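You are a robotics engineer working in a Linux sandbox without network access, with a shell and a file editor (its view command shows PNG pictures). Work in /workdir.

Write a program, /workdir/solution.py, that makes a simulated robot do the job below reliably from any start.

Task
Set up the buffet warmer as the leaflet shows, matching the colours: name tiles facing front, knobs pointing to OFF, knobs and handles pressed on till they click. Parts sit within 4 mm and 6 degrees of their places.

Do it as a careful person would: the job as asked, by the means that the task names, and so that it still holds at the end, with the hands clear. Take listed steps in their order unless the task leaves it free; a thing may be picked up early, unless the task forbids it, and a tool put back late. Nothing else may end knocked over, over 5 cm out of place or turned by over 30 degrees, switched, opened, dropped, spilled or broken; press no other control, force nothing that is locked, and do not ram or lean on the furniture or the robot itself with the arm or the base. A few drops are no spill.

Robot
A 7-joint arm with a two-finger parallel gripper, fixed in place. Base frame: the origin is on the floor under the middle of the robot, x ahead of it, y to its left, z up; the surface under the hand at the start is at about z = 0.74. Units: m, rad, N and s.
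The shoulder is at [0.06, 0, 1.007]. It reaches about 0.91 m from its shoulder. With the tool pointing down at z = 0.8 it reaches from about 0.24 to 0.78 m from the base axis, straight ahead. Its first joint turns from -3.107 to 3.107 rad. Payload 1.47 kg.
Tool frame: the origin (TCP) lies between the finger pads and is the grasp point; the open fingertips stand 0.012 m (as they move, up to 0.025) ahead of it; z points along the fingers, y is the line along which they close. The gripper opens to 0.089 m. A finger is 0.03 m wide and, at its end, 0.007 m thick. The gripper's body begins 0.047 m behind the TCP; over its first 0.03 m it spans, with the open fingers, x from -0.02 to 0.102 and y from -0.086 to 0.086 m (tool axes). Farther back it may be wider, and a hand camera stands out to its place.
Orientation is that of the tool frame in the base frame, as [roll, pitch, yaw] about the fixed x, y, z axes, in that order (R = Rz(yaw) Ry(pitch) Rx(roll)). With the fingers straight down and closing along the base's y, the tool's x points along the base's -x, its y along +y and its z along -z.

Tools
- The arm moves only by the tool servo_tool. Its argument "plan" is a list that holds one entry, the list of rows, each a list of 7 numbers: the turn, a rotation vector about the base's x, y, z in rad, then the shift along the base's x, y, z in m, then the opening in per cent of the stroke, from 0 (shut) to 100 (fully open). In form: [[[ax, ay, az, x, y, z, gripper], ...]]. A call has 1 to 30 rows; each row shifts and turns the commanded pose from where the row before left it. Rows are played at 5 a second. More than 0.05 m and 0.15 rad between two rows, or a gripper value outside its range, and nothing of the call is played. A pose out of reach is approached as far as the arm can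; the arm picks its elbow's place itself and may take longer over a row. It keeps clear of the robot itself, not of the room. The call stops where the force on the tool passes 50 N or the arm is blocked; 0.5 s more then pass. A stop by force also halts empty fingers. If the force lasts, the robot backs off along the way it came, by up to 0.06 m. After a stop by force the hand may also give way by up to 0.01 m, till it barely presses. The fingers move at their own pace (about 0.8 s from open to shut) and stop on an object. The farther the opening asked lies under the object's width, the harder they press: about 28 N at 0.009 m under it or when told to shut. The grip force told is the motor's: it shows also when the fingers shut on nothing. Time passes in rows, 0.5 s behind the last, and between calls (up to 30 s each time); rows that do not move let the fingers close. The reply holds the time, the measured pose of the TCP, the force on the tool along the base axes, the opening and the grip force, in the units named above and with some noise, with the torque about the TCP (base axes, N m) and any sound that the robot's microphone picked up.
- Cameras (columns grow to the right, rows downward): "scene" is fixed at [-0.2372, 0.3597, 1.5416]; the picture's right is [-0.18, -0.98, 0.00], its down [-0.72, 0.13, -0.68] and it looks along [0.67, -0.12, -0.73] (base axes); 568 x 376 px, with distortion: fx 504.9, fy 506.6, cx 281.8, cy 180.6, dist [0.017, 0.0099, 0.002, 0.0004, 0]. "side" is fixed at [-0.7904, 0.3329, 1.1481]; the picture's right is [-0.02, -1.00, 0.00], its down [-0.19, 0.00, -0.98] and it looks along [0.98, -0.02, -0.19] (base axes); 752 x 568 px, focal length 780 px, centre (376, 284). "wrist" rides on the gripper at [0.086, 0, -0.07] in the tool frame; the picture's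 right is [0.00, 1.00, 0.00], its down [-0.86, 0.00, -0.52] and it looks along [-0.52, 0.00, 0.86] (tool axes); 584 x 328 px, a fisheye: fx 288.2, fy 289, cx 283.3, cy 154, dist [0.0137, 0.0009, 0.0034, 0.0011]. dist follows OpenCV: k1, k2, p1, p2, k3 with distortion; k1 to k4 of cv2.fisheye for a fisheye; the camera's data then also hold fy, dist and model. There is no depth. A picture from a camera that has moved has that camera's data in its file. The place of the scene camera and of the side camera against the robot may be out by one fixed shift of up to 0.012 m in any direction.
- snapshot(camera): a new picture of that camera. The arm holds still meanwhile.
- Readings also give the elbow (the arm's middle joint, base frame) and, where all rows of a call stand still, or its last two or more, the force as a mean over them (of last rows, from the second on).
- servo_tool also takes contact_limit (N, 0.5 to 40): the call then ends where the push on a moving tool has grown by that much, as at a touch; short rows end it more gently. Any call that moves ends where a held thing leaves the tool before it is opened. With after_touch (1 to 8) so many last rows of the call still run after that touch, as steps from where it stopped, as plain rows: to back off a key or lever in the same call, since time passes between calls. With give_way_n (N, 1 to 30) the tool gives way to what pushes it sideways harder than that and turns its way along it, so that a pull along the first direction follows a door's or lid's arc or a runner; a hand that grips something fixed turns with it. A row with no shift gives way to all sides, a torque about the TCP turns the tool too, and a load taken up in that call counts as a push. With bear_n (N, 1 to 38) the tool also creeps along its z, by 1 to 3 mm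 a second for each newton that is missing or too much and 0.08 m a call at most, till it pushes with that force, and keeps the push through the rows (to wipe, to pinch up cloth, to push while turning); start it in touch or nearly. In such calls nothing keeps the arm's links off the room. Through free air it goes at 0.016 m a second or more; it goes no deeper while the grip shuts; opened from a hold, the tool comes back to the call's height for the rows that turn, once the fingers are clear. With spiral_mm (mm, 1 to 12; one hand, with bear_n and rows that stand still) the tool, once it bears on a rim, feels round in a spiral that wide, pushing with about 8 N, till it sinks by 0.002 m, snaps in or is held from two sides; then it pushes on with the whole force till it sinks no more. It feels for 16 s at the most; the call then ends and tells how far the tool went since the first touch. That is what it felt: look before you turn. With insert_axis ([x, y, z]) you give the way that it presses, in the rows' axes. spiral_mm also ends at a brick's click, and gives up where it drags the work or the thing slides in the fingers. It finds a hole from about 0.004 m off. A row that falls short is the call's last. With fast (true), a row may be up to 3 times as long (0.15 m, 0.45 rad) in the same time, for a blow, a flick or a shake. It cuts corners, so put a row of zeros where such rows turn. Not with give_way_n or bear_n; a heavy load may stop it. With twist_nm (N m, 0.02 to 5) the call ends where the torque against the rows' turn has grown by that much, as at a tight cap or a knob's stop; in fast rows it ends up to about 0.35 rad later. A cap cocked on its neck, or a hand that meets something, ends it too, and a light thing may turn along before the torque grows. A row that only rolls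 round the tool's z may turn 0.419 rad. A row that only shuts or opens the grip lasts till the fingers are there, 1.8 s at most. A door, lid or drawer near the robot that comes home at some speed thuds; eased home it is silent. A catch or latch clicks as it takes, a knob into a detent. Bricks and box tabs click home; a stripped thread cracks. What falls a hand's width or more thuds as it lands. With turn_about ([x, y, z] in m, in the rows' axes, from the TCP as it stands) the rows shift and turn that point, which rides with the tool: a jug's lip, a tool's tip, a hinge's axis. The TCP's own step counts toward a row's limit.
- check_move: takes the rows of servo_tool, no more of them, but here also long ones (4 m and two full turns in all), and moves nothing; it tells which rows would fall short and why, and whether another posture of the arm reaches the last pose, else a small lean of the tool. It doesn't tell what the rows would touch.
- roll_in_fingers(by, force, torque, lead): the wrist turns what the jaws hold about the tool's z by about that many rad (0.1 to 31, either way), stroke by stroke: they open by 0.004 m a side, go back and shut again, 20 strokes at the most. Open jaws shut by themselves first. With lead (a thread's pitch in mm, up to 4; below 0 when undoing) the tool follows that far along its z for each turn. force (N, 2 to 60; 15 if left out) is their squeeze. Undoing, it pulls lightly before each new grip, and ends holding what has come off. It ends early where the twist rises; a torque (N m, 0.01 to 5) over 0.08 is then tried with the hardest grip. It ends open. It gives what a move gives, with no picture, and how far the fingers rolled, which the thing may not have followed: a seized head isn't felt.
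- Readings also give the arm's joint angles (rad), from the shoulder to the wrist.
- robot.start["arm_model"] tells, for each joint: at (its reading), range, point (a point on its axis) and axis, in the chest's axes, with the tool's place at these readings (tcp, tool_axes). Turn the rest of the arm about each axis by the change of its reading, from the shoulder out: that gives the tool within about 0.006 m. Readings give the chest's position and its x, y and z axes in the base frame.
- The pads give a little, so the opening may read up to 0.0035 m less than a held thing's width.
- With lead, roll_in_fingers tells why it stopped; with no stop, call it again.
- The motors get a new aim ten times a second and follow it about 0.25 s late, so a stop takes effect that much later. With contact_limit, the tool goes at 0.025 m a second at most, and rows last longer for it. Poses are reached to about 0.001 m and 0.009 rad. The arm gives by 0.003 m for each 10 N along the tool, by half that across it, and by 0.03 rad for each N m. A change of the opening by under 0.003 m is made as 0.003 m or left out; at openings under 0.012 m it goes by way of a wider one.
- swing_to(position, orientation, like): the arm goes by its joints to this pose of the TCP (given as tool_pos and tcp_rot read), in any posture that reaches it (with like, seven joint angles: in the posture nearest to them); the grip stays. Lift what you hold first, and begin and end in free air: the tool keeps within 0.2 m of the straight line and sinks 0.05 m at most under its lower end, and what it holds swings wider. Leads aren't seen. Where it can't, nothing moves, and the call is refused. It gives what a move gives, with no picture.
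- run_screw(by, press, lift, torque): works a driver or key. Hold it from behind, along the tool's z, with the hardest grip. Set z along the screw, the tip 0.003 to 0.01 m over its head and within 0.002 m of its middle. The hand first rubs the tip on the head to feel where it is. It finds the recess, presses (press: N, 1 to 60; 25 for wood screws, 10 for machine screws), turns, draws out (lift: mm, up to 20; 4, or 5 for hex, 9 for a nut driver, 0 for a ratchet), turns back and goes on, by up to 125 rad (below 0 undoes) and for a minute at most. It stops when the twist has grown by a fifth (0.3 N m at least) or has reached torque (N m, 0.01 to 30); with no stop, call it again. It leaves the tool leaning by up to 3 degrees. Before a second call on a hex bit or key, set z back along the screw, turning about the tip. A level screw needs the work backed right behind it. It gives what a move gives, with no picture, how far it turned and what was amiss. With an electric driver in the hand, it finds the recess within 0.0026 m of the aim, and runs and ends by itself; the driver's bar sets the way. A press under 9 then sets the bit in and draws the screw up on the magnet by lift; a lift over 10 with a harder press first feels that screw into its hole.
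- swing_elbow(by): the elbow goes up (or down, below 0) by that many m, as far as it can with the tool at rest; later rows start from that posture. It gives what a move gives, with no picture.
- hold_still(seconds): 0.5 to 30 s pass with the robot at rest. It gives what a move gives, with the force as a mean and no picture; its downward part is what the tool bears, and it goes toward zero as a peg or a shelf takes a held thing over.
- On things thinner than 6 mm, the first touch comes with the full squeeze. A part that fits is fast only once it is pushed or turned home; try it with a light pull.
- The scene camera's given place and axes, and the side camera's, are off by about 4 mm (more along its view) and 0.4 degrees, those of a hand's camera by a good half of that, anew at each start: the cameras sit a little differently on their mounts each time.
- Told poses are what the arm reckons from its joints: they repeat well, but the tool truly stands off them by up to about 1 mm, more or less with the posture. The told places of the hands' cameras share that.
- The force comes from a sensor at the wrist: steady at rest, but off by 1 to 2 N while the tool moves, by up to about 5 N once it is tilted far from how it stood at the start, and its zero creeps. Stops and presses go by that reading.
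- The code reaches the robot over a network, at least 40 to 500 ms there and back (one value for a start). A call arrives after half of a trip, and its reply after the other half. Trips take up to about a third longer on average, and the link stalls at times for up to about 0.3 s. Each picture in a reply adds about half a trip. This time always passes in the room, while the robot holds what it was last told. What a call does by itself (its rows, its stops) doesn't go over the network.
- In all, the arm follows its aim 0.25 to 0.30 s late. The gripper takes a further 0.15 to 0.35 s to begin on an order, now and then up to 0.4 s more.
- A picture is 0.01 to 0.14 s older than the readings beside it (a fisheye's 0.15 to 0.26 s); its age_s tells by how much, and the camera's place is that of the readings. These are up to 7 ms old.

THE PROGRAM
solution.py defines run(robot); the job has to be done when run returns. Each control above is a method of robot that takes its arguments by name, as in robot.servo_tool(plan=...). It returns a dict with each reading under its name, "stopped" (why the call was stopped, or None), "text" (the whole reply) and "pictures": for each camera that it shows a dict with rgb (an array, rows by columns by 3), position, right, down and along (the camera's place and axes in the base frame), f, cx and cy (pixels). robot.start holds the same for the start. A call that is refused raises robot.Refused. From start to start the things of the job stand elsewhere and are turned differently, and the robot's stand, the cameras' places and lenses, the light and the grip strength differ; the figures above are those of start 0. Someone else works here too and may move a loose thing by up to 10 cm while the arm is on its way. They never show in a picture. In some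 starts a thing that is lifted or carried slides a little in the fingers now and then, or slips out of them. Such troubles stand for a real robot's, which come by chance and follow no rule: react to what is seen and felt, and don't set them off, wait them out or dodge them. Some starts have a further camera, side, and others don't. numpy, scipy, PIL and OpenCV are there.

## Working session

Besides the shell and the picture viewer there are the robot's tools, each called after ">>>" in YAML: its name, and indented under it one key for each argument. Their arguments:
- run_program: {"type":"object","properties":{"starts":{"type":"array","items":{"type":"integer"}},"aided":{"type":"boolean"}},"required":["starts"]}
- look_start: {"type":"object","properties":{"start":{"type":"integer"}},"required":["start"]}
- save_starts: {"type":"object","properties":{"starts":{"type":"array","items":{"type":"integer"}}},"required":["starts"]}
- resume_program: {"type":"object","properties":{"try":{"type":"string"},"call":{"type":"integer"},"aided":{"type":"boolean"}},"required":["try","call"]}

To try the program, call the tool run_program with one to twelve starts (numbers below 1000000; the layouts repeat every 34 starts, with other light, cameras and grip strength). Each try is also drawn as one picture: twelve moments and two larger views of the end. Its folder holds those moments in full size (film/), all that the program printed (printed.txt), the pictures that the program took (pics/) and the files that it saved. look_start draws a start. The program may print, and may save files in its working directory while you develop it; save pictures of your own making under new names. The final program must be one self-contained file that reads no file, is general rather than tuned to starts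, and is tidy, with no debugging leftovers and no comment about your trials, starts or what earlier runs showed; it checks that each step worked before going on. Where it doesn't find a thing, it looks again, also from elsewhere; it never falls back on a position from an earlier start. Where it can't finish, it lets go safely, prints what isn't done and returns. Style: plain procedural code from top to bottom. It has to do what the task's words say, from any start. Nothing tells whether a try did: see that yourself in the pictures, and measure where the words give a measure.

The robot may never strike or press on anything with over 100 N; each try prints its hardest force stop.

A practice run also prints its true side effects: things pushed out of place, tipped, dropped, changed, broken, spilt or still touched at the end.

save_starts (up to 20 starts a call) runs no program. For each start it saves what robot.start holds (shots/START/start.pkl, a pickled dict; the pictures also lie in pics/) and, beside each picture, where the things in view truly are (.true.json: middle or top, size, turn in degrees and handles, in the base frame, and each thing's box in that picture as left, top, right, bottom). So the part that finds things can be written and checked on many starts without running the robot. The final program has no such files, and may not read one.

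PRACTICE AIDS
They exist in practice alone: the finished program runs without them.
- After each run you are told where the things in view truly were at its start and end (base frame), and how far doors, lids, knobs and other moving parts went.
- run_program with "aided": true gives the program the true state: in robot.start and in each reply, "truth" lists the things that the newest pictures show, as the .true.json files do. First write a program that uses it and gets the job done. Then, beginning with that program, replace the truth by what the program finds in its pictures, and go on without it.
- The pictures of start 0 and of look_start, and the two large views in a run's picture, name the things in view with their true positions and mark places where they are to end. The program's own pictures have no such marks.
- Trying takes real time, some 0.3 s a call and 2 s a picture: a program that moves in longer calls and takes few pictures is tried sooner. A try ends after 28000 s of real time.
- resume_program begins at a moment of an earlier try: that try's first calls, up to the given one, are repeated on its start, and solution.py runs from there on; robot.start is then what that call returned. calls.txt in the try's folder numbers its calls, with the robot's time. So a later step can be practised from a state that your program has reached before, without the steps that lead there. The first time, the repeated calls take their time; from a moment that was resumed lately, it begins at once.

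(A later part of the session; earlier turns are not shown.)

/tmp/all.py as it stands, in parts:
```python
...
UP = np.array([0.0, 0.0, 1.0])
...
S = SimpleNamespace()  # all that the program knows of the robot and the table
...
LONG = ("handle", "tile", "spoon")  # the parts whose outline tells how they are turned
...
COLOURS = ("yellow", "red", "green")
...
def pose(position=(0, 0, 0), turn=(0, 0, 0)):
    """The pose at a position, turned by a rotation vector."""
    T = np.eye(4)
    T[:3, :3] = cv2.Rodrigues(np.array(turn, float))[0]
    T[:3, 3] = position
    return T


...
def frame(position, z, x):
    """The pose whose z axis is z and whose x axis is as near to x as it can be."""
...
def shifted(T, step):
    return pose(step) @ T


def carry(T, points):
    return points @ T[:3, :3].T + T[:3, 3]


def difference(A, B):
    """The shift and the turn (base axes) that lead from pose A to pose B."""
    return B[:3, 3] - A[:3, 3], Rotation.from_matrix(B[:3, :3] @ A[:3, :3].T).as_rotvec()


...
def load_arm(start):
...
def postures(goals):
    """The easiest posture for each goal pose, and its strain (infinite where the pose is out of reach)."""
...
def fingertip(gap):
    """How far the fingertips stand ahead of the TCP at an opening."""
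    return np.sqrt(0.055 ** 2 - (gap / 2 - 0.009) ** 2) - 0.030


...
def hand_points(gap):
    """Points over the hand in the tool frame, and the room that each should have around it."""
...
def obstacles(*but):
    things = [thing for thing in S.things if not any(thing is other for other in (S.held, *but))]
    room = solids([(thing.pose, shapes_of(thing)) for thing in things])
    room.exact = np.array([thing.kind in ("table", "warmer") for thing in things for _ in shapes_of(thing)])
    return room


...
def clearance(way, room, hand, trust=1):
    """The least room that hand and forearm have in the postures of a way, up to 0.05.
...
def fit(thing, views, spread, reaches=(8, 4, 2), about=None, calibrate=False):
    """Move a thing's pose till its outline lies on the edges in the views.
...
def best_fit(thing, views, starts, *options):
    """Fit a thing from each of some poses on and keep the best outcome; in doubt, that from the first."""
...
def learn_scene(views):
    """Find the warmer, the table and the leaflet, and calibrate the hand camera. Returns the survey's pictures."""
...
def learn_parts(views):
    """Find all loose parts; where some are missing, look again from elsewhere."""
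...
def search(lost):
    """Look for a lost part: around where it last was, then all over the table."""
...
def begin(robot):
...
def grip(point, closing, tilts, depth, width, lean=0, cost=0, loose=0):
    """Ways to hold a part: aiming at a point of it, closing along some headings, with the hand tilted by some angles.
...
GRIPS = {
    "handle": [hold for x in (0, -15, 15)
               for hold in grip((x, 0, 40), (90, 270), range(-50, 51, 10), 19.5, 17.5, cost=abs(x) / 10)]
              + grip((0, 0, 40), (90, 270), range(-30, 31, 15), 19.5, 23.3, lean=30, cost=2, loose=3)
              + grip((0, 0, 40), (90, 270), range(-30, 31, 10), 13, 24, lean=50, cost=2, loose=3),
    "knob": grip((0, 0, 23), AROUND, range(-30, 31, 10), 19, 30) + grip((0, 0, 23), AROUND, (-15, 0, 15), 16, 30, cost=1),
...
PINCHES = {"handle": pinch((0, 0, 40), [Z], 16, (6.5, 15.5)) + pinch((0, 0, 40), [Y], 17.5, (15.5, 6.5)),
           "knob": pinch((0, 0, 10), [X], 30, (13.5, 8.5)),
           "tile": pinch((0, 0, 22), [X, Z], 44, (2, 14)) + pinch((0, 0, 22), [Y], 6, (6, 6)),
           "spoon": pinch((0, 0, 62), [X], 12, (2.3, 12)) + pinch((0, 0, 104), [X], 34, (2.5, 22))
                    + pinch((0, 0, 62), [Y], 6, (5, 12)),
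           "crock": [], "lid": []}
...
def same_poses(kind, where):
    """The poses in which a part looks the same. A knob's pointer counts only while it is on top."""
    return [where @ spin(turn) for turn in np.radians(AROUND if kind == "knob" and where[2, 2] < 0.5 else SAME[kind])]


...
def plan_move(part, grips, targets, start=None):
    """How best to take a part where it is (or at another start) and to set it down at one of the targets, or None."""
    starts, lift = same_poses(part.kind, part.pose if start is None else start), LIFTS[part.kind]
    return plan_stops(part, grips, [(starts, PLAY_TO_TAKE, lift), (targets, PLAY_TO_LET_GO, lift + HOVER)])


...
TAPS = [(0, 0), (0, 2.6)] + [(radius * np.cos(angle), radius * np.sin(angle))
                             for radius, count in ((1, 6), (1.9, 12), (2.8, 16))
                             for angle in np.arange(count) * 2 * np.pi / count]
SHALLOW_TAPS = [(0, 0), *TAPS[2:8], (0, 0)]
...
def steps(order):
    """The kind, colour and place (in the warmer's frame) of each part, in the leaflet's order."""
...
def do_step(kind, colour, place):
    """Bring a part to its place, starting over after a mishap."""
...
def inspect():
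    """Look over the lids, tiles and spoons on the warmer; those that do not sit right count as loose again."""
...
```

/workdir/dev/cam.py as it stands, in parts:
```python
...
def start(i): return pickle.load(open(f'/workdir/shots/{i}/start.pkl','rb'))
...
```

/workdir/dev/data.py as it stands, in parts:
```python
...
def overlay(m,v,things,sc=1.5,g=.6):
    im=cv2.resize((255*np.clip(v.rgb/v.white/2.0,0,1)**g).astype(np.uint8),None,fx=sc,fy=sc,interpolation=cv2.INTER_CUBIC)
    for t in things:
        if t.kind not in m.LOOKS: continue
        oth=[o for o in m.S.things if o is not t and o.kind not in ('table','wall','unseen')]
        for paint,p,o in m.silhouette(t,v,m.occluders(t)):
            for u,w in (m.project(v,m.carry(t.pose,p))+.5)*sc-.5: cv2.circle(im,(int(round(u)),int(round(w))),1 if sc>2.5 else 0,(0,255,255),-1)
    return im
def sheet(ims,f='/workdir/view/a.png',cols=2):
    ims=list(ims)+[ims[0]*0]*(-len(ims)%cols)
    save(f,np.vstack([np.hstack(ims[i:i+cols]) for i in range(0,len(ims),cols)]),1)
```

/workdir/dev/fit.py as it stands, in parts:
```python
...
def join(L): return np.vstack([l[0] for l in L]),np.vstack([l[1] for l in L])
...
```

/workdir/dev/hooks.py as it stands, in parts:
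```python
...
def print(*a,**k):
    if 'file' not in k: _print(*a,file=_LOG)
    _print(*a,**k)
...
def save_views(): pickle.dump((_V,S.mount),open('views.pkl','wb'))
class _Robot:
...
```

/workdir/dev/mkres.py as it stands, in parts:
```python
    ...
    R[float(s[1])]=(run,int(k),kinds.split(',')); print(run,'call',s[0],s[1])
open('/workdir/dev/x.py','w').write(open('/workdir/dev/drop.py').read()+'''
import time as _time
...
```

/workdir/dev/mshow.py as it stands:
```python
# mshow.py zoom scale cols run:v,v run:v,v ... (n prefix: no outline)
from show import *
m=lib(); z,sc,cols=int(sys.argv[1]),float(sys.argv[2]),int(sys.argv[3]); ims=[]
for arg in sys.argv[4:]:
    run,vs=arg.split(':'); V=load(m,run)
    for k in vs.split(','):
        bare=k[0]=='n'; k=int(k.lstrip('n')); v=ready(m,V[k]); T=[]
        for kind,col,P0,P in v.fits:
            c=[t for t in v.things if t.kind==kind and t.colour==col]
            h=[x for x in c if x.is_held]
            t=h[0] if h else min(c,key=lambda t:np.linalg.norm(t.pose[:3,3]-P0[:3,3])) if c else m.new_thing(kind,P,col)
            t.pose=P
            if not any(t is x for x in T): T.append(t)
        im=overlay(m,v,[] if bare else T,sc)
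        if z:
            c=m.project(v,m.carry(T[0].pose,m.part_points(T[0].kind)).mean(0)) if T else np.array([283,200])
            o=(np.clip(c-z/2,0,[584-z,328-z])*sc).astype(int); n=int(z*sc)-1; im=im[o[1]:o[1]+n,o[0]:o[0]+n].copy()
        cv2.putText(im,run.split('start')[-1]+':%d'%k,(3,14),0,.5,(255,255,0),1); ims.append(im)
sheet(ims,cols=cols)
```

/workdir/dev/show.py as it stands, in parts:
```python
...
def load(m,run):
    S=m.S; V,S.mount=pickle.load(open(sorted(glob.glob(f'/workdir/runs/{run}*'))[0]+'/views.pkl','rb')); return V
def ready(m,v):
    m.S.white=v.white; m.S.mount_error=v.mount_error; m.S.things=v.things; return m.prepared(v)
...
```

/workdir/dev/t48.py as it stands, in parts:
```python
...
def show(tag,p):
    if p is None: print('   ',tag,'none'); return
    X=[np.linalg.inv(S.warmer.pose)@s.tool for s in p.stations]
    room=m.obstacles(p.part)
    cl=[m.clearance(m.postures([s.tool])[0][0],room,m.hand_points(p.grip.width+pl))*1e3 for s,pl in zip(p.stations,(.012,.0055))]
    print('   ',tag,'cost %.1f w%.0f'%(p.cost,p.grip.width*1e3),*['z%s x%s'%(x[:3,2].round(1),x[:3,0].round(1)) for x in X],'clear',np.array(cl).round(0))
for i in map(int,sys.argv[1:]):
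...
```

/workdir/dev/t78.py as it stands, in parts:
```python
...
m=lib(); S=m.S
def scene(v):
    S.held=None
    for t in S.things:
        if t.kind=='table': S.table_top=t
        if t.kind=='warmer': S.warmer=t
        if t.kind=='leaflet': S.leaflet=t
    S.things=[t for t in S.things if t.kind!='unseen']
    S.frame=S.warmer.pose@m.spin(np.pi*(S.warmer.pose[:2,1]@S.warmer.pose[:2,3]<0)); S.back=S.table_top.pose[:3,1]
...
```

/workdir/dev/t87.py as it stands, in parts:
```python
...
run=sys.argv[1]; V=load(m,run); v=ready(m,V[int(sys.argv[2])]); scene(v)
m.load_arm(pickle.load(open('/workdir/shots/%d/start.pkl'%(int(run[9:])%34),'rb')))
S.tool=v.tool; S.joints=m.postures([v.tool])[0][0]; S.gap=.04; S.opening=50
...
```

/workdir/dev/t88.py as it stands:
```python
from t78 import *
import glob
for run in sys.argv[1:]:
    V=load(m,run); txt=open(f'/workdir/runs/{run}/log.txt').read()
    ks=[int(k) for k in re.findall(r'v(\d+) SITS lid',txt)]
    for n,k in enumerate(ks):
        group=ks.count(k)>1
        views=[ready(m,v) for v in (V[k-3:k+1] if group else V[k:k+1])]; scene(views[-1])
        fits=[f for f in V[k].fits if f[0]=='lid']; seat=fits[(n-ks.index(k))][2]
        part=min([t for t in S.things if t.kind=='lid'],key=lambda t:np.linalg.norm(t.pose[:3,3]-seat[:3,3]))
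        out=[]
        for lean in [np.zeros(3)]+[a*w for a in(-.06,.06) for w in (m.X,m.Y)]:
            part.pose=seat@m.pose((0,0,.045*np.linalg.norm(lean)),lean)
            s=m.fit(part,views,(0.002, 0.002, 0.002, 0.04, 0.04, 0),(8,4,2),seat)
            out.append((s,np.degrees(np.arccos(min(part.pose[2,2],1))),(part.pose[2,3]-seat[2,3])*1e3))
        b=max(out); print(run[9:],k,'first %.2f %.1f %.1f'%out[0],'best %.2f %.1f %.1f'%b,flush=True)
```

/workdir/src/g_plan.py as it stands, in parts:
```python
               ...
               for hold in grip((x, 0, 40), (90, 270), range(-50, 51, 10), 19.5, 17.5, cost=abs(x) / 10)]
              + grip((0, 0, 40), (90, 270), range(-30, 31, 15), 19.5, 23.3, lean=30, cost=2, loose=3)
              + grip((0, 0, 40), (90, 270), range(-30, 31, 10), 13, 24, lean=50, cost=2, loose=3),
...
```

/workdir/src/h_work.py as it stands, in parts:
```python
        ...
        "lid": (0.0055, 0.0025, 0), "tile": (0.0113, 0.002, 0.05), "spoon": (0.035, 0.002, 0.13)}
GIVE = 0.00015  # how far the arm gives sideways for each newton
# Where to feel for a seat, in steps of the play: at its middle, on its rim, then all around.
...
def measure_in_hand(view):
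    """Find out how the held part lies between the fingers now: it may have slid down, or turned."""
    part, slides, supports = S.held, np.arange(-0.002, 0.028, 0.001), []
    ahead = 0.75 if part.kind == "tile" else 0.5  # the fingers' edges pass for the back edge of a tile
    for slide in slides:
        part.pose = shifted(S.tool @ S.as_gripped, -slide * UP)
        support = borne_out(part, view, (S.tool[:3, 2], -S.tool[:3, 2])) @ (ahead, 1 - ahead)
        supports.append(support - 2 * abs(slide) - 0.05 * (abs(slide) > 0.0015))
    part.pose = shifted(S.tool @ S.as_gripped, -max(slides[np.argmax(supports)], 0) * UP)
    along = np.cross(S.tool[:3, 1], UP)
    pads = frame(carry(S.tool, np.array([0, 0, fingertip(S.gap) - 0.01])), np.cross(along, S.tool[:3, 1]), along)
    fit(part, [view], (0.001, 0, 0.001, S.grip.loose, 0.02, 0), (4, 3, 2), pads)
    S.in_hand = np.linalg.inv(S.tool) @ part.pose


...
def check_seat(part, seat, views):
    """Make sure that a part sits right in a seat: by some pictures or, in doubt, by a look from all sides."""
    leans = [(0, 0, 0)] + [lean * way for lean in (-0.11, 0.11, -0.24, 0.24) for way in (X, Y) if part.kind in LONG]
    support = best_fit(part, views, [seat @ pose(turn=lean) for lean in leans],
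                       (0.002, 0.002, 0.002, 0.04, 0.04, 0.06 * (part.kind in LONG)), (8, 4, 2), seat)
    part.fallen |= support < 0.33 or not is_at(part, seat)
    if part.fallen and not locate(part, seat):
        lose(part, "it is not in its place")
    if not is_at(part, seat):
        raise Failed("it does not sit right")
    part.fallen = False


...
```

```bash
cd /workdir && grep -h "TAKE handle" runs/033*/log.txt runs/029*/log.txt runs/026*/log.txt | awk '{print $7}' | sort | uniq -c; grep "TAKE handle" runs/033*/log.txt runs/029*/log.txt runs/026*/log.txt | grep "w23" | cut -c1-210; sed -n 1,60p runs/033_start145/log.txt | cut -c1-190
```

```text
     14 w16
     62 w18
      6 w23
      8 w24
runs/033_start145/log.txt:t143 TAKE handle None cost 2.6 w23 grip z [ 0.3 -0.5 -0.8] x [1.  0.1 0.2] at [ 179.1 -208.3    0. ] r[  0.    0.  178.3] [ 0.4  0.9 -0.1  1.2 -0.4  1.5  1.2]
runs/033_start145/log.txt:t661 TAKE handle None cost 2.5 w23 grip z [ 0.3 -0.5 -0.8] x [1.  0.1 0.2] at [201.2  -0.   75.9] r[ 0.   0.  96.4] [ 0.5  0.6 -0.2  1.6 -0.4  0.5 -0.4]
runs/033_start146/log.txt:t146 TAKE handle None cost 2.7 w23 grip z [ 0.3 -0.5 -0.8] x [1.  0.1 0.2] at [ 183.4 -228.3    0. ] r[  0.    0.  170.3] [ 0.4  0.6 -0.1  1.7 -0.4  1.3  1.3]
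runs/029_start119/log.txt:t169 TAKE handle None cost 2.9 w23 grip z [ 0.3 -0.5 -0.8] x [1.  0.1 0.2] at [ 181.9 -170.1   -0. ] r[0.  0.  5.8] [ 0.5  0.9 -0.1  1.1 -0.4  1.5  1.1]
runs/026_start43/log.txt:t153 TAKE handle None cost 2.6 w23 grip z [ 0.3 -0.5 -0.8] x [1.  0.1 0.2] at [ 179.2 -207.8    0. ] r[  0.    0.  178.9] [ 0.4  0.9 -0.1  1.2 -0.4  1.5  1.2]
runs/026_start44/log.txt:t186 TAKE handle None cost 2.7 w23 grip z [ 0.3 -0.5 -0.8] x [1.  0.1 0.2] at [ 183.4 -228.3    0. ] r[  0.    0.  170.1] [ 0.4  0.6 -0.1  1.7 -0.4  1.3  1.3]
t55 known 20 mount [ 0.9 -2.7 -1.3] r[-0.2  0.2 -0.2]
    v11 fit handle 0.36 d [0. 1. 0.] t [0. 0. 0.] [  -5.1 -165.     0. ] r[0.  0.  7.1] [35.5 35.6 35.6 22.9 20.3 24.8 18.6]
      shows 0.38
t82 TAKE handle None cost 0.2 w18 grip z [-0.2  0.  -1. ] x [-1.   0.   0.2] at [  -5.1 -165.     0. ] r[0.  0.  7.1] [ 0.6  0.2 -0.   2.1 -0.2  0.7  1.3]
    v12 fit handle 0.41 d [-0.6 -1.6  0. ] t [ 0.   0.  -0.3] [  -5.7 -166.6    0. ] r[0.  0.  6.9] [40.9 41.  40.2 39.8 26.5 27.6 23.1]
      shows 0.43
    t98 play {} asked [0. 0. 0.] went [ 0.  -0.2  0.1] F [-0.3 -0.1  0.2] gap 18.1 |  
    v13 fit handle 0.31 d [-0.2  0.   0. ] t [-0.  -0.1  0. ] in hand
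      slid [-0.2  0.   0. ]
    v13 fit warmer 0.93 d [ 0.3 -0.1 -0. ] t [ 0.  0. -0.] [-0.  0.  0.] r[ 0.  0. -0.]
      above -0.2 at [-199.9    0.2] -90.1 F [0.  0.  0.6] off [-0.3  0.2] gap 18.1
    t123 play {'bear_n': 8, 'insert_axis': [0, 0, -1]} asked [0. 0. 0.] went [ 0.1  0.2 -0.1] F [-2.3 -1.9  7.8] gap 18.1 |  
    t125 play {'bear_n': 13, 'insert_axis': [0, 0, -1]} asked [-0.3 -0.3  0. ] went [-0.2  0.  -0.2] F [-3.1 -3.5 12.4] gap 18.1 |  
    t127 play {'bear_n': 17, 'insert_axis': [0, 0, -1]} asked [-0.5 -0.5  0. ] went [ 0.   0.1 -0.1] F [-4.6 -5.  16.2] gap 18.1 |  
    t129 play {'bear_n': 21, 'insert_axis': [0, 0, -1]} asked [-0.7 -0.7  0. ] went [-0.3 -0.4 -0.9] F [-6.  -6.1 21.2] gap 18.1 |  heard: snap
    v14 fit handle 0.45 d [ 0.2 -1.5  0. ] t [ 0.   0.  -0.6] [ 179.1 -208.3    0. ] r[  0.    0.  178.3] [45.1 44.8 44.7 39.  42.3 22.8 22.6]
      shows 0.41
t143 TAKE handle None cost 2.6 w23 grip z [ 0.3 -0.5 -0.8] x [1.  0.1 0.2] at [ 179.1 -208.3    0. ] r[  0.    0.  178.3] [ 0.4  0.9 -0.1  1.2 -0.4  1.5  1.2]
    v15 fit handle 0.38 d [-0.   0.7  0. ] t [0.  0.  0.2] [ 179.1 -207.6    0. ] r[  0.    0.  178.5] [37.8 37.7 37.8 37.4 37.7 20.5 23.5]
      shows 0.20
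    t166 play {} asked [0. 0. 0.] went [0.  0.  0.1] F [-0.2  0.2  0.7] gap 23.1 |  
    v16 fit handle 0.27 d [ 0.  -0.3 -0.3] t [ 0.6 -0.1  0.2] in hand
      slid [ 0.  -0.3 -0.3]
    v16 fit warmer 0.91 d [ 0.   0.2 -0.2] t [ 0.  0. -0.] [-0.  0.  0.] r[0. 0. 0.]
      above 9.3 at [199.3   0.6] 90.0 F [-0.  -0.3  0.3] off [-0.5  0.3] gap 22.9
      above 9.6 at [199.8   0.5] 90.4 F [-0.3 -0.1  0.3] off [ 0.5 -0.1] gap 22.9
      above 9.7 at [199.    0.3] 91.4 F [-0.2 -0.1  0.4] off [-0.3 -0.3] gap 22.9
      above 9.5 at [198.8   0.4] 88.6 F [-0.4 -0.8  0.5] off [-0.5 -0.2] gap 22.9
      above 9.5 at [199.5   1.4] 90.0 F [-0.3 -0.4  0.2] off [0.2 0. ] gap 22.9
      above 9.5 at [199.6  -0.2] 90.0 F [-0.1 -0.3  0.3] off [ 0.3 -0.1] gap 22.9
      above 9.2 at [198.8   0.6] 90.0 F [-0.3 -0.3  0.3] off [ 0.3 -0.1] gap 22.9
      above 9.6 at [199.7   0.8] 90.0 F [-0.4 -0.6  0. ] off [-0.3  0.1] gap 22.9
      above 10.3 at [203.6   0.3] 89.6 F [-0.2 -0.5  0.6] off [-0.4  0.2] gap 22.9
      above 9.8 at [200.6  -0.5] 90.0 F [-0.3 -0.3 -0.2] off [0.4 0.8] gap 22.9
      above 9.9 at [201.4   0.1] 90.0 F [ 0.1 -0.3 -0.1] off [-0.1  0.6] gap 22.5
      above 9.8 at [201.6   1.3] 89.9 F [-0.1 -0.3 -0.1] off [0.1 0.3] gap 22.5
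      above 9.5 at [199.6   2.3] 90.0 F [-0.4 -0.6  0.3] off [-0.5  0.5] gap 22.5
      above 9.4 at [197.7   1.6] 90.0 F [-0.3 -0.3  0. ] off [-1.   0.6] gap 22.5
      above 9.8 at [198.4  -0.6] 90.0 F [-0.1  0.1  0.2] off [-0.3  0.4] gap 22.5
      above 9.8 at [200.   -2.5] 90.0 F [-0.  -0.3  0.1] off [-0.   0.1] gap 22.5
      above 9.9 at [202.4  -2.3] 90.1 F [-0.2 -0.5  0.3] off [ 1.  -0.1] gap 22.5
      above 9.9 at [202.6  -0.7] 90.0 F [-0.2 -0.5  0. ] off [0.1 0.5] gap 22.5
      above 10.3 at [203.   0.] 90.1 F [-0.2 -1.1  0.4] off [-0.   0.1] gap 22.5
      above 10.0 at [202.2   1.5] 90.1 F [-0.1 -0.4  0. ] off [-0.2 -0.2] gap 22.5
      above 10.2 at [202.1   3. ] 89.6 F [-0.1 -0.6  0. ] off [0.4 0.6] gap 22.5
      above 9.6 at [199.3   3.2] 90.1 F [-0.1 -0.5 -0.1] off [-0.6  0.2] gap 22.5
      above 9.5 at [197.9   2.4] 90.0 F [-0.2 -0.5 -0.1] off [-0.6 -0.3] gap 22.5
      above 9.5 at [196.8   2. ] 90.1 F [-0.6 -1.1  0.1] off [-0.6  0.7] gap 22.5
      above 9.7 at [197.4   0.3] 90.1 F [-0.4 -0.4 -0.3] off [0.  0.1] gap 22.5
      above 9.5 at [197.3  -0.6] 89.8 F [-0.1 -0.6 -0.3] off [-0.5  0.6] gap 22.5
      above 9.7 at [198.5  -2.6] 89.8 F [-0.1 -0.5 -0.3] off [-0.3 -0.4] gap 22.5
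      above 10.0 at [200.8  -3.5] 89.8 F [-0.4 -0.8 -0.2] off [0.6 0.6] gap 22.1
      above 9.9 at [201.  -4.] 90.3 F [-0.2 -0.8  0. ] off [-0.4 -0.3] gap 22.1
      above 10.3 at [203.   -3.2] 89.8 F [-0.2 -0.8  0. ] off [ 0.2 -0.3] gap 22.1
      above 10.2 at [203.7  -0.6] 89.9 F [-0.2 -0.4  0. ] off [-0.4  0.8] gap 22.1
      above 10.0 at [204.2  -0. ] 90.1 F [ 0.2  0.1 -0.3] off [ 0.1 -0.3] gap 22.1
      above 10.2 at [204.1   2.4] 89.7 F [-0.4 -0.2  0.3] off [0.  0.5] gap 22.1
      above 10.1 at [203.2   4.4] 90.1 F [-0.1  0.1 -0.1] off [0.1 1.3] gap 22.1
      above 10.2 at [201.8   4.2] 89.9 F [-0.2  0.2 -0.1] off [0.2 0.1] gap 22.1
      above 10.0 at [199.7   4.4] 89.8 F [-0.2  0.2 -0.2] off [-0.4 -0.1] gap 22.1
```

```bash
cd /workdir && python - <<'E'
import sys; sys.path.insert(0,'/workdir/dev'); from ed import *
sub(H,'''    leans = [(0, 0, 0)] + [lean * way for lean in (-0.11, 0.11, -0.24, 0.24) for way in (X, Y) if part.kind in LONG]
''','''    angles = {"crock": (), "lid": (-0.06, 0.06)}.get(part.kind, (-0.11, 0.11, -0.24, 0.24))
    leans = [(0, 0, 0)] + [angle * way for angle in angles for way in (X, Y)]
''')
E
./mk; cd dev; sed -e 's/seat@m.pose((0,0,.045\*np.linalg.norm(lean)),lean)/seat@m.pose(turn=lean)/' t88.py > t88b.py; (python t88b.py 033_start138 033_start140 033_start144 033_start145 > /tmp/o1 & python t88b.py 033_start146 033_start149 033_start154 033_start157 > /tmp/o2 & python t88b.py 033_start162 033_start164 033_start167 033_start168 > /tmp/o3; wait); cat /tmp/o1 /tmp/o2 /tmp/o3 | awk '{ if ($8-$4>0.005 || $4<0.45 || $5>1.2) print }'
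cat > t89.py <<'E'
from t78 import *
import pickle
for run,k in (('033_start145',14),('033_start146',14),('029_start119',14)):
    V=load(m,run); txt=open(f'/workdir/runs/{run}/log.txt').read()
    k=int(re.findall(r'v(\d+) fit handle',txt[:txt.index(' w23 ')])[-1])
    v=ready(m,V[k]); scene(v); m.load_arm(pickle.load(open('/workdir/shots/%d/start.pkl'%(int(run[9:])%34),'rb')))
    P=v.fits[-1][3]; p=min([t for t in S.things if t.kind=='handle'],key=lambda t:np.linalg.norm(t.pose[:3,3]-P[:3,3])); p.pose=P
    for x in (-.2,.2):
        T=m.same_poses('handle',S.warmer.pose@m.pose((x,0,.076),(0,0,np.pi/2)))
        if any(t.kind=='handle' and np.linalg.norm(t.pose[:3,3]-T[0][:3,3])<.01 for t in S.things): continue
        for nm,G in (('all',m.GRIPS['handle']),('w18',[g for g in m.GRIPS['handle'] if g.width<.02]),('w24',[g for g in m.GRIPS['handle'] if g.width>.0235])):
            pl=m.plan_move(p,G,T)
            print(run,k,x,nm,pl and ('%.1f w%.0f'%(pl.cost,pl.grip.width*1e3),np.round(pl.grip.tool[:3,2],1),np.round(pl.grip.tool[:3,3]*1e3),[np.round(s.back,1) for s in pl.stations], [round(1e3*m.clearance(m.postures([s.tool])[0],m.obstacles(p),m.hand_points(pl.grip.width+.012)),1) for s in pl.stations]))
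    print([(t.kind,np.round(m.carry(np.linalg.inv(S.warmer.pose),t.pose[:3,3])*1e3)) for t in S.things if np.linalg.norm(t.pose[:2,3]-P[:2,3])<.13])
E
python t89.py
```

```text
138 48 first 0.34 0.4 0.1 best 0.38 3.3 1.0
140 80 first 0.55 0.2 -0.1 best 0.56 0.9 -0.4
164 84 first 0.46 0.8 -0.1 best 0.47 1.2 -0.3
168 87 first 0.44 0.4 -0.1 best 0.44 0.4 -0.1
033_start145 14 0.2 all ('2.6 w23', array([ 0.3, -0.5, -0.8]), array([-2.,  4., 47.]), [array([ 0.4,  0.9, -0.1,  1.2, -0.4,  1.5,  1.2]), array([ 0.5,  0.6, -0.2,  1.5, -0.4,  0.6, -0.2])], [np.float64(11.3), np.float64(11.3)])
033_start145 14 0.2 w18 ('2.9 w18', array([ 0.5,  0. , -0.9]), array([-21.,   0.,  50.]), [array([-0.1,  1. ,  0.1,  0.8,  0.3,  1.7,  0.7]), array([0. , 0.6, 0.1, 1.5, 0.4, 0.7, 2.2])], [np.float64(19.6), np.float64(10.6)])
033_start145 14 0.2 w24 None
[('table', array([ 201., -138.,    0.])), ('lid', array([ 280., -289.,    0.])), ('spoon', array([ 170., -275.,   12.])), ('spoon', array([ 110., -273.,   12.])), ('handle', array([ 179., -208.,    0.]))]
033_start146 14 0.2 all ('2.7 w23', array([ 0.3, -0.5, -0.8]), array([-2.,  4., 47.]), [array([ 0.4,  0.6, -0.1,  1.7, -0.4,  1.3,  1.3]), array([ 0.6,  0.4, -0.3,  1.9, -0.5,  0.4, -0.1])], [np.float64(11.3), np.float64(11.3)])
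033_start146 14 0.2 w18 ('2.9 w18', array([ 0.5,  0. , -0.9]), array([-21.,   0.,  50.]), [array([-0.2,  0.6,  0.1,  1.5,  0.3,  1.4,  0.6]), array([0. , 0.3, 0.2, 1.9, 0.5, 0.6, 2.1])], [np.float64(9.6), np.float64(19.7)])
033_start146 14 0.2 w24 ('4.8 w24', array([ 0.2, -0.8, -0.6]), array([-3., 11., 49.]), [array([ 0.4,  1.1, -0.1,  0.9, -0.4,  1.9,  1.1]), array([ 0.7,  0.4, -0.2,  1.9, -1.2,  0.7,  0.5])], [np.float64(2.9), np.float64(12.9)])
[('table', array([ 208., -130.,    0.])), ('lid', array([ 293., -286.,    0.])), ('spoon', array([ 186., -299.,   12.])), ('spoon', array([ 127., -289.,   12.])), ('spoon', array([  68., -278.,   12.])), ('handle', array([ 183., -228.,    0.]))]
029_start119 14 0.2 all ('2.9 w23', array([ 0.3, -0.5, -0.8]), array([-2.,  4., 47.]), [array([ 0.5,  0.9, -0.1,  1.1, -0.4,  1.5,  1.1]), array([ 0.5,  0.6, -0.2,  1.5, -0.5,  0.6, -0.1])], [np.float64(4.6), np.float64(11.3)])
029_start119 14 0.2 w18 None
029_start119 14 0.2 w24 None
[('table', array([225., -80.,  -0.])), ('spoon', array([ 205., -230.,   12.])), ('spoon', array([ 145., -229.,   12.])), ('spoon', array([  85., -229.,   12.])), ('handle', array([ 182., -170.,   -0.]))]
```

```bash
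cd /workdir && for f in runs/033*/log.txt runs/029*/log.txt runs/026*/log.txt; do awk -v f=${f:5:12} '/TAKE/{if(k)print f,c,w,z,"taps",n,"first",a,"snap",s; k=($3=="handle"); c=$6; w=$7; z=$10 $11 $12 $13; n=0; s=0; a=""} k&&/above/{n++; if(a=="")a=$2} k&&/snap/{s=1}' $f; done | awk '$2>=1.4 && $3!="w16"' ; cd dev; python mshow.py 0 1.0 2 033_start145:15,16 026_start43:16 033_start146:16
```

```text
033_start140 2.9 w18 [-0.50.-0.9]x taps 1 first 0.2 snap 1
033_start145 2.6 w23 [0.3-0.5-0.8] taps 53 first 9.3 snap 0
033_start145 2.5 w23 [0.3-0.5-0.8] taps 0 first  snap 0
033_start145 5.8 w24 [0.2-0.8-0.6] taps 1 first 1.0 snap 1
033_start146 2.7 w23 [0.3-0.5-0.8] taps 1 first 0.4 snap 1
033_start164 2.3 w18 [0.60.-0.8] taps 1 first 0.7 snap 1
033_start167 1.8 w18 [0.5-0.-0.9] taps 1 first 1.0 snap 1
033_start168 1.7 w18 [0.60.-0.8] taps 0 first  snap 0
033_start168 1.7 w18 [0.60.-0.8] taps 1 first -0.3 snap 1
029_start105 3.2 w24 [0.-0.8-0.6] taps 1 first -0.3 snap 1
029_start108 3.4 w24 [-0.2-0.8-0.6]x taps 26 first 9.5 snap 1
029_start108 1.7 w18 [-0.60.-0.8]x taps 1 first 1.1 snap 1
029_start114 3.4 w24 [-0.-0.8-0.6]x taps 1 first 1.2 snap 1
029_start115 1.4 w18 [0.6-0.-0.8] taps 1 first 1.0 snap 1
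029_start119 2.9 w23 [0.3-0.5-0.8] taps 1 first -0.1 snap 1
029_start121 3.2 w24 [0.-0.8-0.6] taps 1 first -0.3 snap 1
029_start124 3.8 w24 [0.-0.8-0.6] taps 1 first 1.5 snap 1
029_start124 2.5 w18 [0.5-0.-0.9] taps 1 first 0.7 snap 1
026_start35/ 1.7 w18 [-0.60.-0.8]x taps 2 first 7.3 snap 1
026_start38/ 2.4 w18 [-0.50.-0.9]x taps 2 first 5.0 snap 1
026_start39/ 2.4 w18 [-0.80.-0.6]x taps 1 first -0.7 snap 1
026_start43/ 2.6 w23 [0.3-0.5-0.8] taps 1 first -0.1 snap 1
026_start44/ 2.7 w23 [0.3-0.5-0.8] taps 1 first -0.1 snap 1
026_start45/ 3.2 w24 [0.-0.8-0.6] taps 5 first 10.2 snap 1
026_start50/ 3.1 w24 [0.-0.8-0.6] taps 2 first 8.3 snap 1
```

View /workdir/view/a.png

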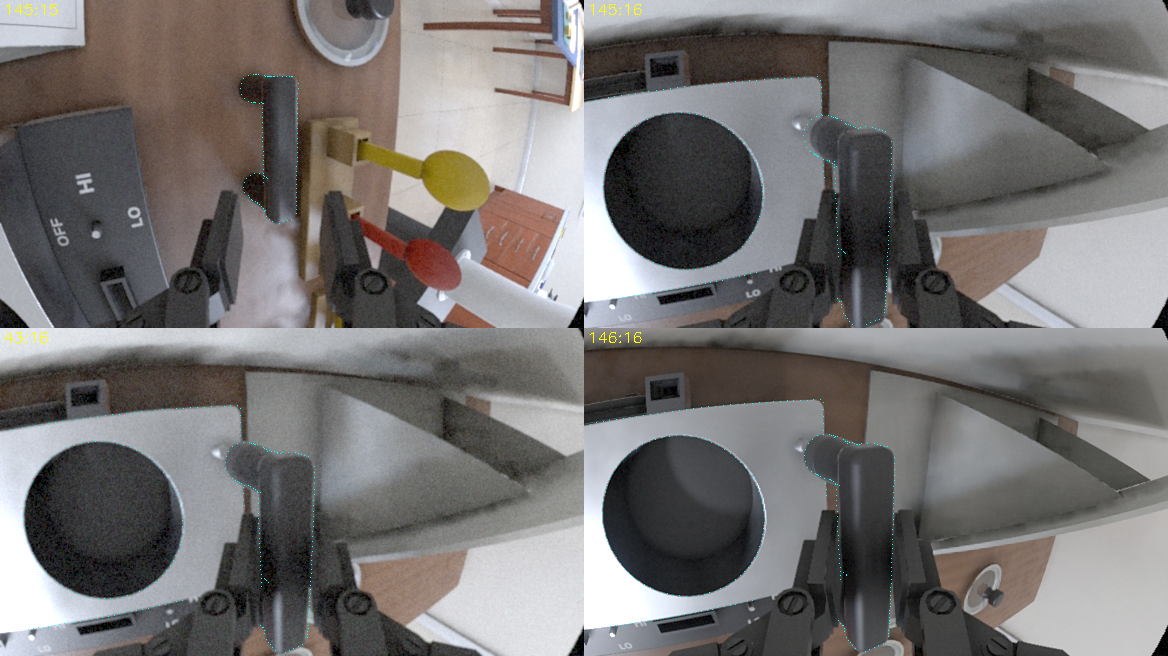

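```bash
cd /workdir/dev && cat > t90.py <<'E'
from t78 import *
import glob
ims=[]
for f in sorted(glob.glob('/workdir/runs/03[23]*/log.txt')+glob.glob('/workdir/runs/02[69]*/log.txt')):
    run=f.split('/')[3]; txt=open(f).read(); V=None
    for blk in txt.split('TAKE ')[1:]:
        if not re.match(r'handle None cost \S+ w2[34]',blk): continue
        x=re.search(r'v(\d+) fit handle.*in hand',blk)
        if not x: continue
        taps=re.findall(r'above (\S+) at \[(.*?)\]',blk)
        V=V or load(m,run); v=ready(m,V[int(x[1])]); scene(v)
        p=[t for t in S.things if t.is_held][0]; S.held=p; P0=[f for f in v.fits if f[0]=='handle'][0][2]
        along=np.cross(v.tool[:3,1],m.UP)
        pads=m.frame(m.carry(v.tool,np.array([0,0,m.fingertip(v.gap)-.01])),np.cross(along,v.tool[:3,1]),along)
        out=[]
        for r in (0,-3,3,-6,6,-10,10):
            p.pose=pads@m.pose(turn=(np.radians(r),0,0))@np.linalg.inv(pads)@P0
            s=m.fit(p,[v],(0.001,0,0.001,np.radians(3),0.02,0),(4,3,2),pads)
            out.append((s,np.degrees(m.difference(P0,p.pose)[1]@pads[:3,0]),p.pose))
        print(run[:3],run[9:],x[1],blk[21:25],'gap %.1f'%(v.gap*1e3),'taps',len(taps),taps[-1:] ,' '.join('%.2f/%.1f'%o[:2] for o in out),flush=True)
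        if len(taps)>4:
          for o in (out[0],max(out,key=lambda o:o[0])):
            p.pose=o[2]; ims.append(overlay(m,v,[p],2.2)[150:500,400:800].copy())
sheet(ims,cols=4)
E
python t90.py
```

```text
026 43 16 w23  gap 23.0 taps 1 [('-0.1', '199.5   0. ')] 0.36/-0.9 0.35/-2.5 0.33/2.8 0.31/-5.3 0.28/5.8 0.28/-9.7 0.25/9.1
026 44 25 w23  gap 23.1 taps 1 [('-0.1', '200.3   0.5')] 0.53/-0.7 0.54/-1.6 0.48/1.3 0.46/-3.6 0.37/4.4 0.31/-9.2 0.22/7.7
026 45 16 w24  gap 23.8 taps 5 [('0.9', '-198.9    0.5')] 0.43/0.9 0.37/-1.2 0.42/1.4 0.33/-5.5 0.32/5.2 0.27/-8.6 0.27/9.8
026 50 16 w24  gap 23.6 taps 2 [('-0.2', '-200.3   -0.6')] 0.36/1.4 0.26/-2.6 0.36/2.7 0.24/-5.5 0.33/3.9 0.19/-10.0 0.25/9.4
029 105 16 w24  gap 23.5 taps 1 [('-0.3', '-200.3   -0.2')] 0.43/0.4 0.36/-2.3 0.39/1.8 0.35/-5.5 0.39/5.0 0.31/-9.8 0.35/10.0
029 108 16 w24  gap 23.6 taps 26 [('-0.3', '-203.6   -1.3')] 0.38/0.5 0.36/-2.3 0.41/2.8 0.31/-5.3 0.41/6.3 0.26/-9.3 0.39/8.4
029 114 16 w24  gap 23.5 taps 1 [('1.2', '-201.     1.7')] 0.37/1.4 0.30/-2.8 0.38/2.9 0.28/-6.0 0.37/6.3 0.28/-10.0 0.36/10.2
029 119 16 w23  gap 23.2 taps 1 [('-0.1', '199.9  -0.1')] 0.49/-0.6 0.49/-1.2 0.43/1.5 0.29/-5.6 0.37/3.6 0.26/-9.5 0.13/9.3
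029 121 16 w24  gap 23.5 taps 1 [('-0.3', '-199.8    0.8')] 0.34/0.9 0.27/-2.4 0.33/2.0 0.22/-5.1 0.27/4.2 0.15/-9.5 0.15/9.8
029 124 26 w24  gap 23.5 taps 1 [('1.5', '-199.6    0.5')] 0.28/0.3 0.25/-1.6 0.28/2.8 0.24/-6.1 0.26/4.7 0.26/-10.5 0.23/10.4
032 108 16 w24  gap 23.6 taps 6 [('-0.8', '-201.7   -0.3')] 0.44/0.8 0.40/-1.2 0.46/3.3 0.29/-5.8 0.43/5.3 0.30/-10.2 0.37/8.3
032 33 29 w24  gap 23.2 taps 1 [('0.4', '-199.8    0.1')] 0.35/1.3 0.23/-2.9 0.37/2.6 0.22/-5.7 0.35/3.3 0.17/-9.9 0.18/10.0
033 145 16 w23  gap 22.9 taps 53 [('-3.6', '201.9  -1.7')] 0.27/-0.7 0.29/-3.1 0.25/1.8 0.23/-5.4 0.26/5.1 0.19/-10.6 0.15/9.5
033 145 70 w24  gap 23.5 taps 1 [('1.0', '199.3   0.2')] 0.39/-1.8 0.38/-2.9 0.25/2.7 0.34/-6.1 0.24/5.8 0.32/-9.5 0.25/9.6
033 146 16 w23  gap 23.1 taps 1 [('0.4', '199.5  -0.3')] 0.46/-0.3 0.46/-1.4 0.43/1.5 0.34/-5.1 0.34/3.9 0.32/-9.8 0.18/8.7
```

View /workdir/view/a.png

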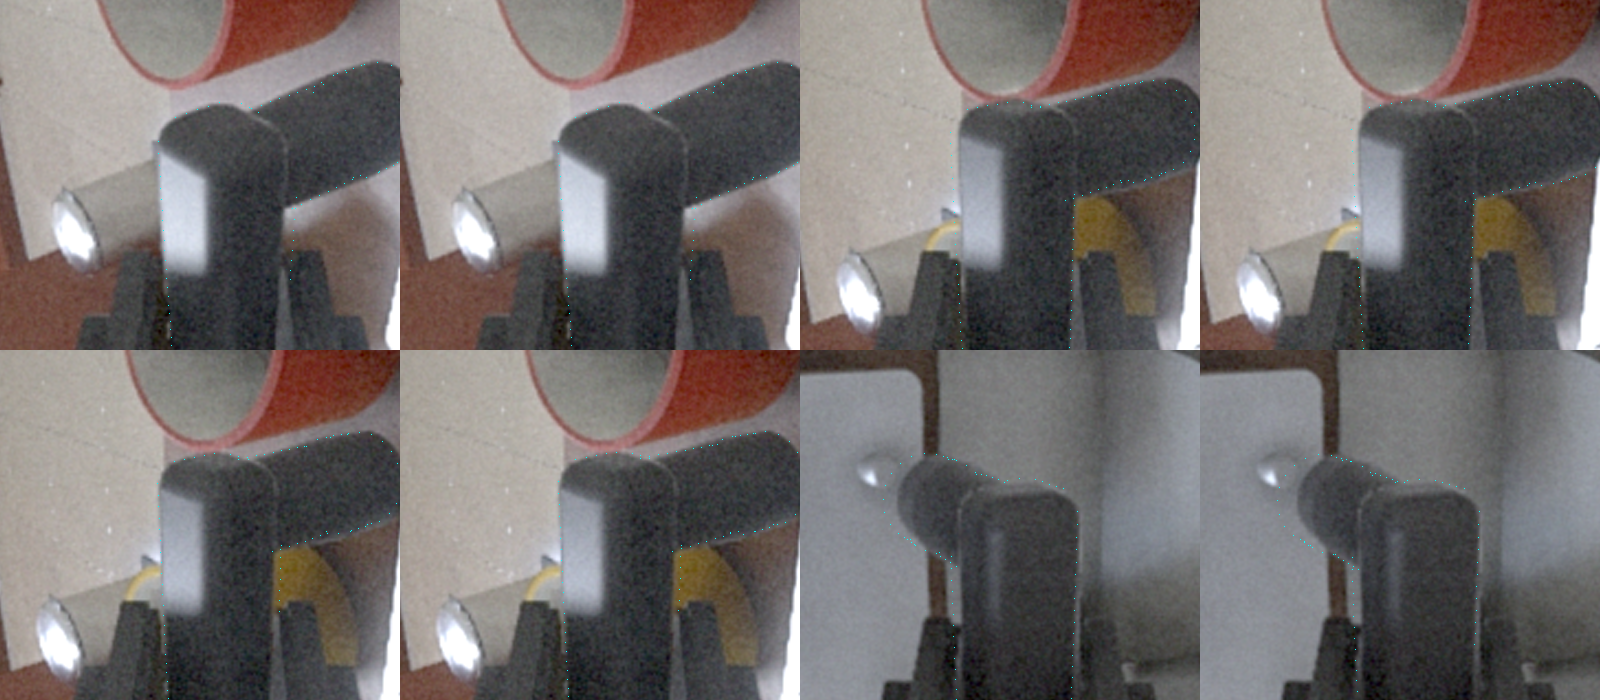

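```bash
cd /workdir/dev && python - <<'E'
s=open('t90.py').read()
s=s.replace("        out=[]\n","        out=[]; pads[:3,3]=m.carry(P0,np.array([0,0,.04]))\n")
s=s.replace("(0,-3,3,-6,6,-10,10)","(0,-4,4,-8,8,-12,12)")
s=s.replace("        print(run[:3]","        b=max(out,key=lambda o:o[0]); W=np.linalg.inv(S.warmer.pose); print('   shift first',np.round((W@out[0][2]-W@P0)[:2,3]*1e3,1),'best',np.round((W@b[2]-W@P0)[:2,3]*1e3,1),'run',np.round((W@[f for f in v.fits if f[0]=='handle'][0][3]-W@P0)[:2,3]*1e3,1))\n        print(run[:3]")
open('t90.py','w').write(s)
E
python t90.py | paste - - | awk '{$1=$1};1'
```

```text
shift first [-0.6 -0.5] best [-0.6 -0.5] run [-0.7 -0.5] 026 43 16 w23 gap 23.0 taps 1 [('-0.1', '199.5 0. ')] 0.36/-0.8 0.30/-2.7 0.27/3.2 0.29/-8.1 0.24/7.7 0.25/-11.6 0.28/12.2
shift first [-0.3 0.2] best [-0.3 0.2] run [-0.5 0.1] 026 44 25 w23 gap 23.1 taps 1 [('-0.1', '200.3 0.5')] 0.53/-0.4 0.52/-2.0 0.48/3.5 0.42/-7.2 0.42/6.1 0.35/-11.7 0.33/11.7
shift first [0.4 0.4] best [0.4 0.4] run [0.5 0.3] 026 45 16 w24 gap 23.8 taps 5 [('0.9', '-198.9 0.5')] 0.43/0.7 0.36/-3.7 0.41/1.5 0.32/-7.4 0.23/7.1 0.28/-11.8 0.18/12.1
shift first [ 1.5 -0.3] best [ 1.5 -0.3] run [ 1.2 -0.5] 026 50 16 w24 gap 23.6 taps 2 [('-0.2', '-200.3 -0.6')] 0.37/1.9 0.25/-3.6 0.37/2.7 0.18/-7.7 0.26/7.4 0.14/-12.0 0.17/11.7
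shift first [ 0.4 -0.1] best [2.5 0.4] run [ 0.3 -0.1] 029 105 16 w24 gap 23.5 taps 1 [('-0.3', '-200.3 -0.2')] 0.43/0.4 0.34/-4.0 0.44/3.8 0.28/-7.5 0.36/7.7 0.20/-11.4 0.28/10.9
shift first [ 0.6 -0.2] best [5. 0.2] run [ 0.5 -0.1] 029 108 16 w24 gap 23.6 taps 26 [('-0.3', '-203.6 -1.3')] 0.39/0.5 0.35/-3.2 0.39/4.0 0.28/-7.5 0.42/7.3 0.25/-11.7 0.35/11.9
shift first [0.4 0.3] best [2.4 0.3] run [1.2 0.3] 029 114 16 w24 gap 23.5 taps 1 [('1.2', '-201. 1.7')] 0.34/0.3 0.32/-4.1 0.35/3.2 0.32/-7.9 0.31/7.5 0.30/-11.6 0.27/11.6
shift first [-0.4 -0.1] best [-0.4 -0.1] run [-0.4 -0.1] 029 119 16 w23 gap 23.2 taps 1 [('-0.1', '199.9 -0.1')] 0.50/-0.6 0.46/-2.1 0.41/3.7 0.36/-7.7 0.39/7.5 0.31/-12.0 0.35/11.4
shift first [0.4 0.6] best [0.4 0.6] run [0.4 0.6] 029 121 16 w24 gap 23.5 taps 1 [('-0.3', '-199.8 0.8')] 0.32/0.8 0.30/-3.3 0.29/2.4 0.24/-7.6 0.14/7.4 0.18/-11.9 0.09/11.8
shift first [0.2 0.2] best [2. 0.4] run [0.1 0.1] 029 124 26 w24 gap 23.5 taps 1 [('1.5', '-199.6 0.5')] 0.29/0.4 0.18/-3.5 0.31/3.2 0.16/-8.0 0.26/7.4 0.17/-11.7 0.21/11.7
shift first [ 0.6 -0.4] best [ 2.5 -0.1] run [ 0.6 -0.3] 032 108 16 w24 gap 23.6 taps 6 [('-0.8', '-201.7 -0.3')] 0.44/0.7 0.38/-2.6 0.46/3.6 0.28/-8.3 0.40/6.9 0.33/-12.4 0.29/11.6
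shift first [ 1. -0.1] best [1.7 0.1] run [ 1. -0.2] 032 33 29 w24 gap 23.2 taps 1 [('0.4', '-199.8 0.1')] 0.35/1.3 0.23/-4.2 0.36/2.5 0.20/-7.6 0.21/6.5 0.17/-11.9 0.12/12.0
shift first [-0. -0.1] best [ 2.8 -0.5] run [-0.4 -0.1] 033 145 16 w23 gap 22.9 taps 53 [('-3.6', '201.9 -1.7')] 0.27/0.0 0.28/-4.0 0.34/4.1 0.24/-7.5 0.33/5.2 0.24/-11.9 0.16/11.6
shift first [-1.4 -0.7] best [-1.4 -0.7] run [-1.4 -0.7] 033 145 70 w24 gap 23.5 taps 1 [('1.0', '199.3 0.2')] 0.39/-1.8 0.37/-3.9 0.24/3.9 0.32/-7.6 0.24/7.5 0.29/-11.0 0.22/12.2
shift first [-0.5 -0.1] best [-0.5 -0.1] run [-0.2 0. ] 033 146 16 w23 gap 23.1 taps 1 [('0.4', '199.5 -0.3')] 0.47/-0.6 0.43/-2.7 0.43/3.2 0.36/-7.7 0.38/6.9 0.35/-11.7 0.33/11.4
```

View /workdir/view/a.png

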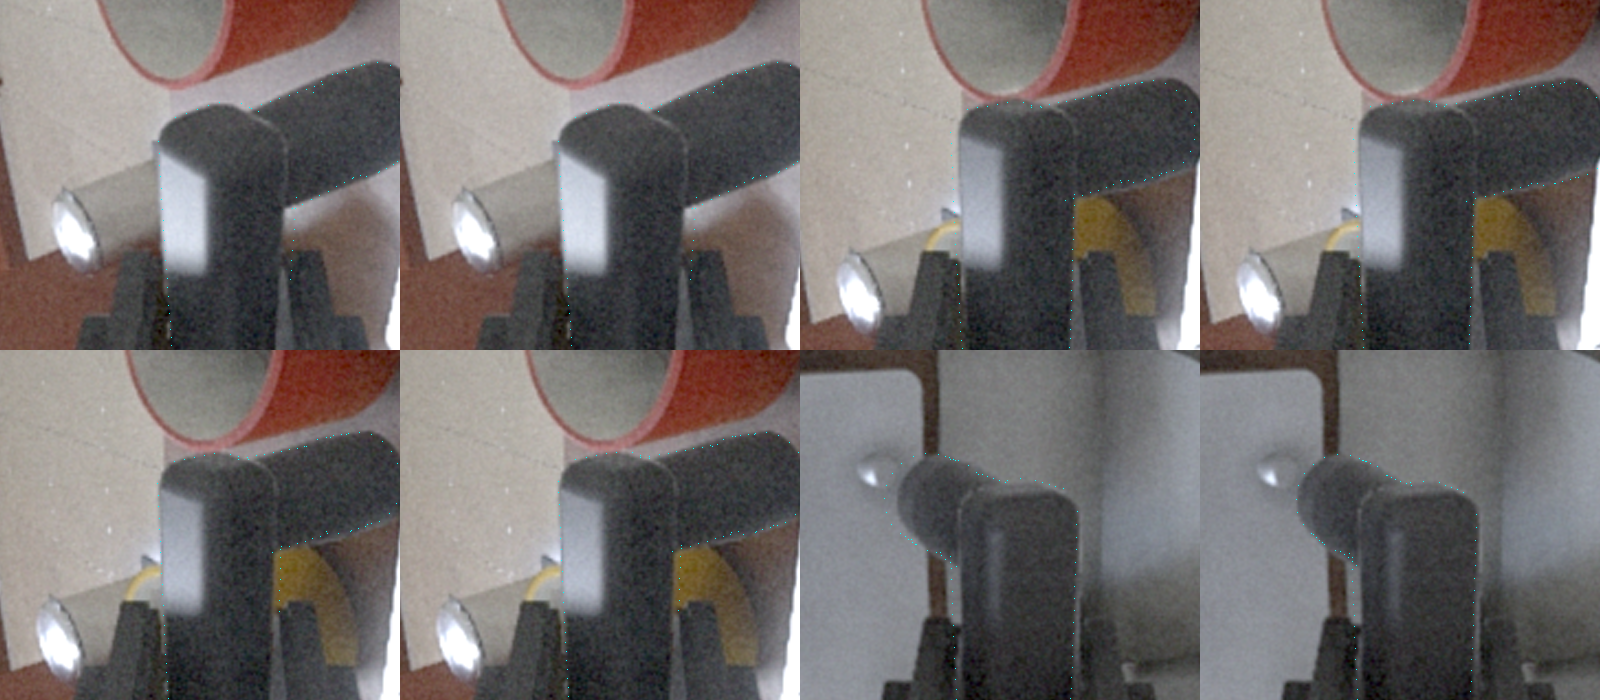

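```bash
cd /workdir && python - <<'E'
import sys; sys.path.insert(0,'/workdir/dev'); from ed import *
sub(H,'''    angles = {"crock": (), "lid": (-0.06, 0.06)}.get(part.kind, (-0.11, 0.11, -0.24, 0.24))
    leans = [(0, 0, 0)] + [angle * way for angle in angles for way in (X, Y)]
    support = best_fit(part, views, [seat @ pose(turn=lean) for lean in leans],
''','''    angles, rise = {"crock": ((), 0), "lid": ((-0.06, 0.06), 0.003)}.get(part.kind, ((-0.11, 0.11, -0.24, 0.24), 0))
    support = best_fit(part, views, [seat] + [seat @ pose(rise * UP, angle * way) for angle in angles for way in (X, Y)],
''')
sub(H,'''    fit(part, [view], (0.001, 0, 0.001, S.grip.loose, 0.02, 0), (4, 3, 2), pads)
''','''    rolled = [part.pose @ BAR @ pose(turn=share * S.grip.loose * X) @ np.linalg.inv(BAR)
              for share in (-1.4, 1.4, -2.6, 2.6) if S.grip.loose]
    best_fit(part, [view], [part.pose, *rolled], (0.001, 0, 0.001, S.grip.loose, 0.02, 0), (4, 3, 2), pads)
''')
sub(H,'''GIVE = 0.00015''','''BAR = pose((0, 0, 0.04))  # a handle in a slanting grip may roll about its bar
GIVE = 0.00015''')
sub(G,'19.5, 23.3, lean=30, cost=2, loose=3)','19.5, 23.3, lean=30, cost=3, loose=3)')
E
cat > dev/y.py <<'E'

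def run(robot):
    try:
        w=[t for t in robot.start['truth'] if 'warmer' in t['name']]
        views=begin(_Robot(robot)); learn_parts(learn_scene(views)); jobs=steps(COLOURS)
        global over_crock, SHALLOW_TAPS
        if abs(S.warmer.pose[1,3]-.485)<.03 and abs(S.warmer.pose[0,3]-.614)<.03:
            GRIPS['spoon']=[g for g in GRIPS['spoon'] if g.tool[1,2]>.7 and g.tool[2,2]<-.6 and g.tool[2,0]>0]; PINCHES['spoon']=[]
            log(len(GRIPS['spoon']),'spoon grips'); do_step(*jobs[-1])
        else:
            GRIPS['handle']=[g for g in GRIPS['handle'] if .02<g.width<.0235]
            for j in jobs[:2][::-1][:1]: do_step(*j)
        oc=over_crock
        do_step(*jobs[5]); do_step(*jobs[6])
        over_crock=lambda seat:shifted(oc(seat),S.warmer.pose[:3,0]*.0037)
        do_step(*jobs[8])
        n=[0]
        def once(seat):
            global SHALLOW_TAPS
            n[0]+=1; SHALLOW_TAPS=[(0,0)] if n[0]==1 else [(0, 0), *TAPS[2:8], (0, 0)]
            return shifted(oc(seat),S.warmer.pose[:3,1]*.004*(n[0]==1))
        over_crock=once
        do_step(*jobs[9]); inspect()
    finally: save_views()
E
./mk dev/y.py
```

```text
(no output)
```

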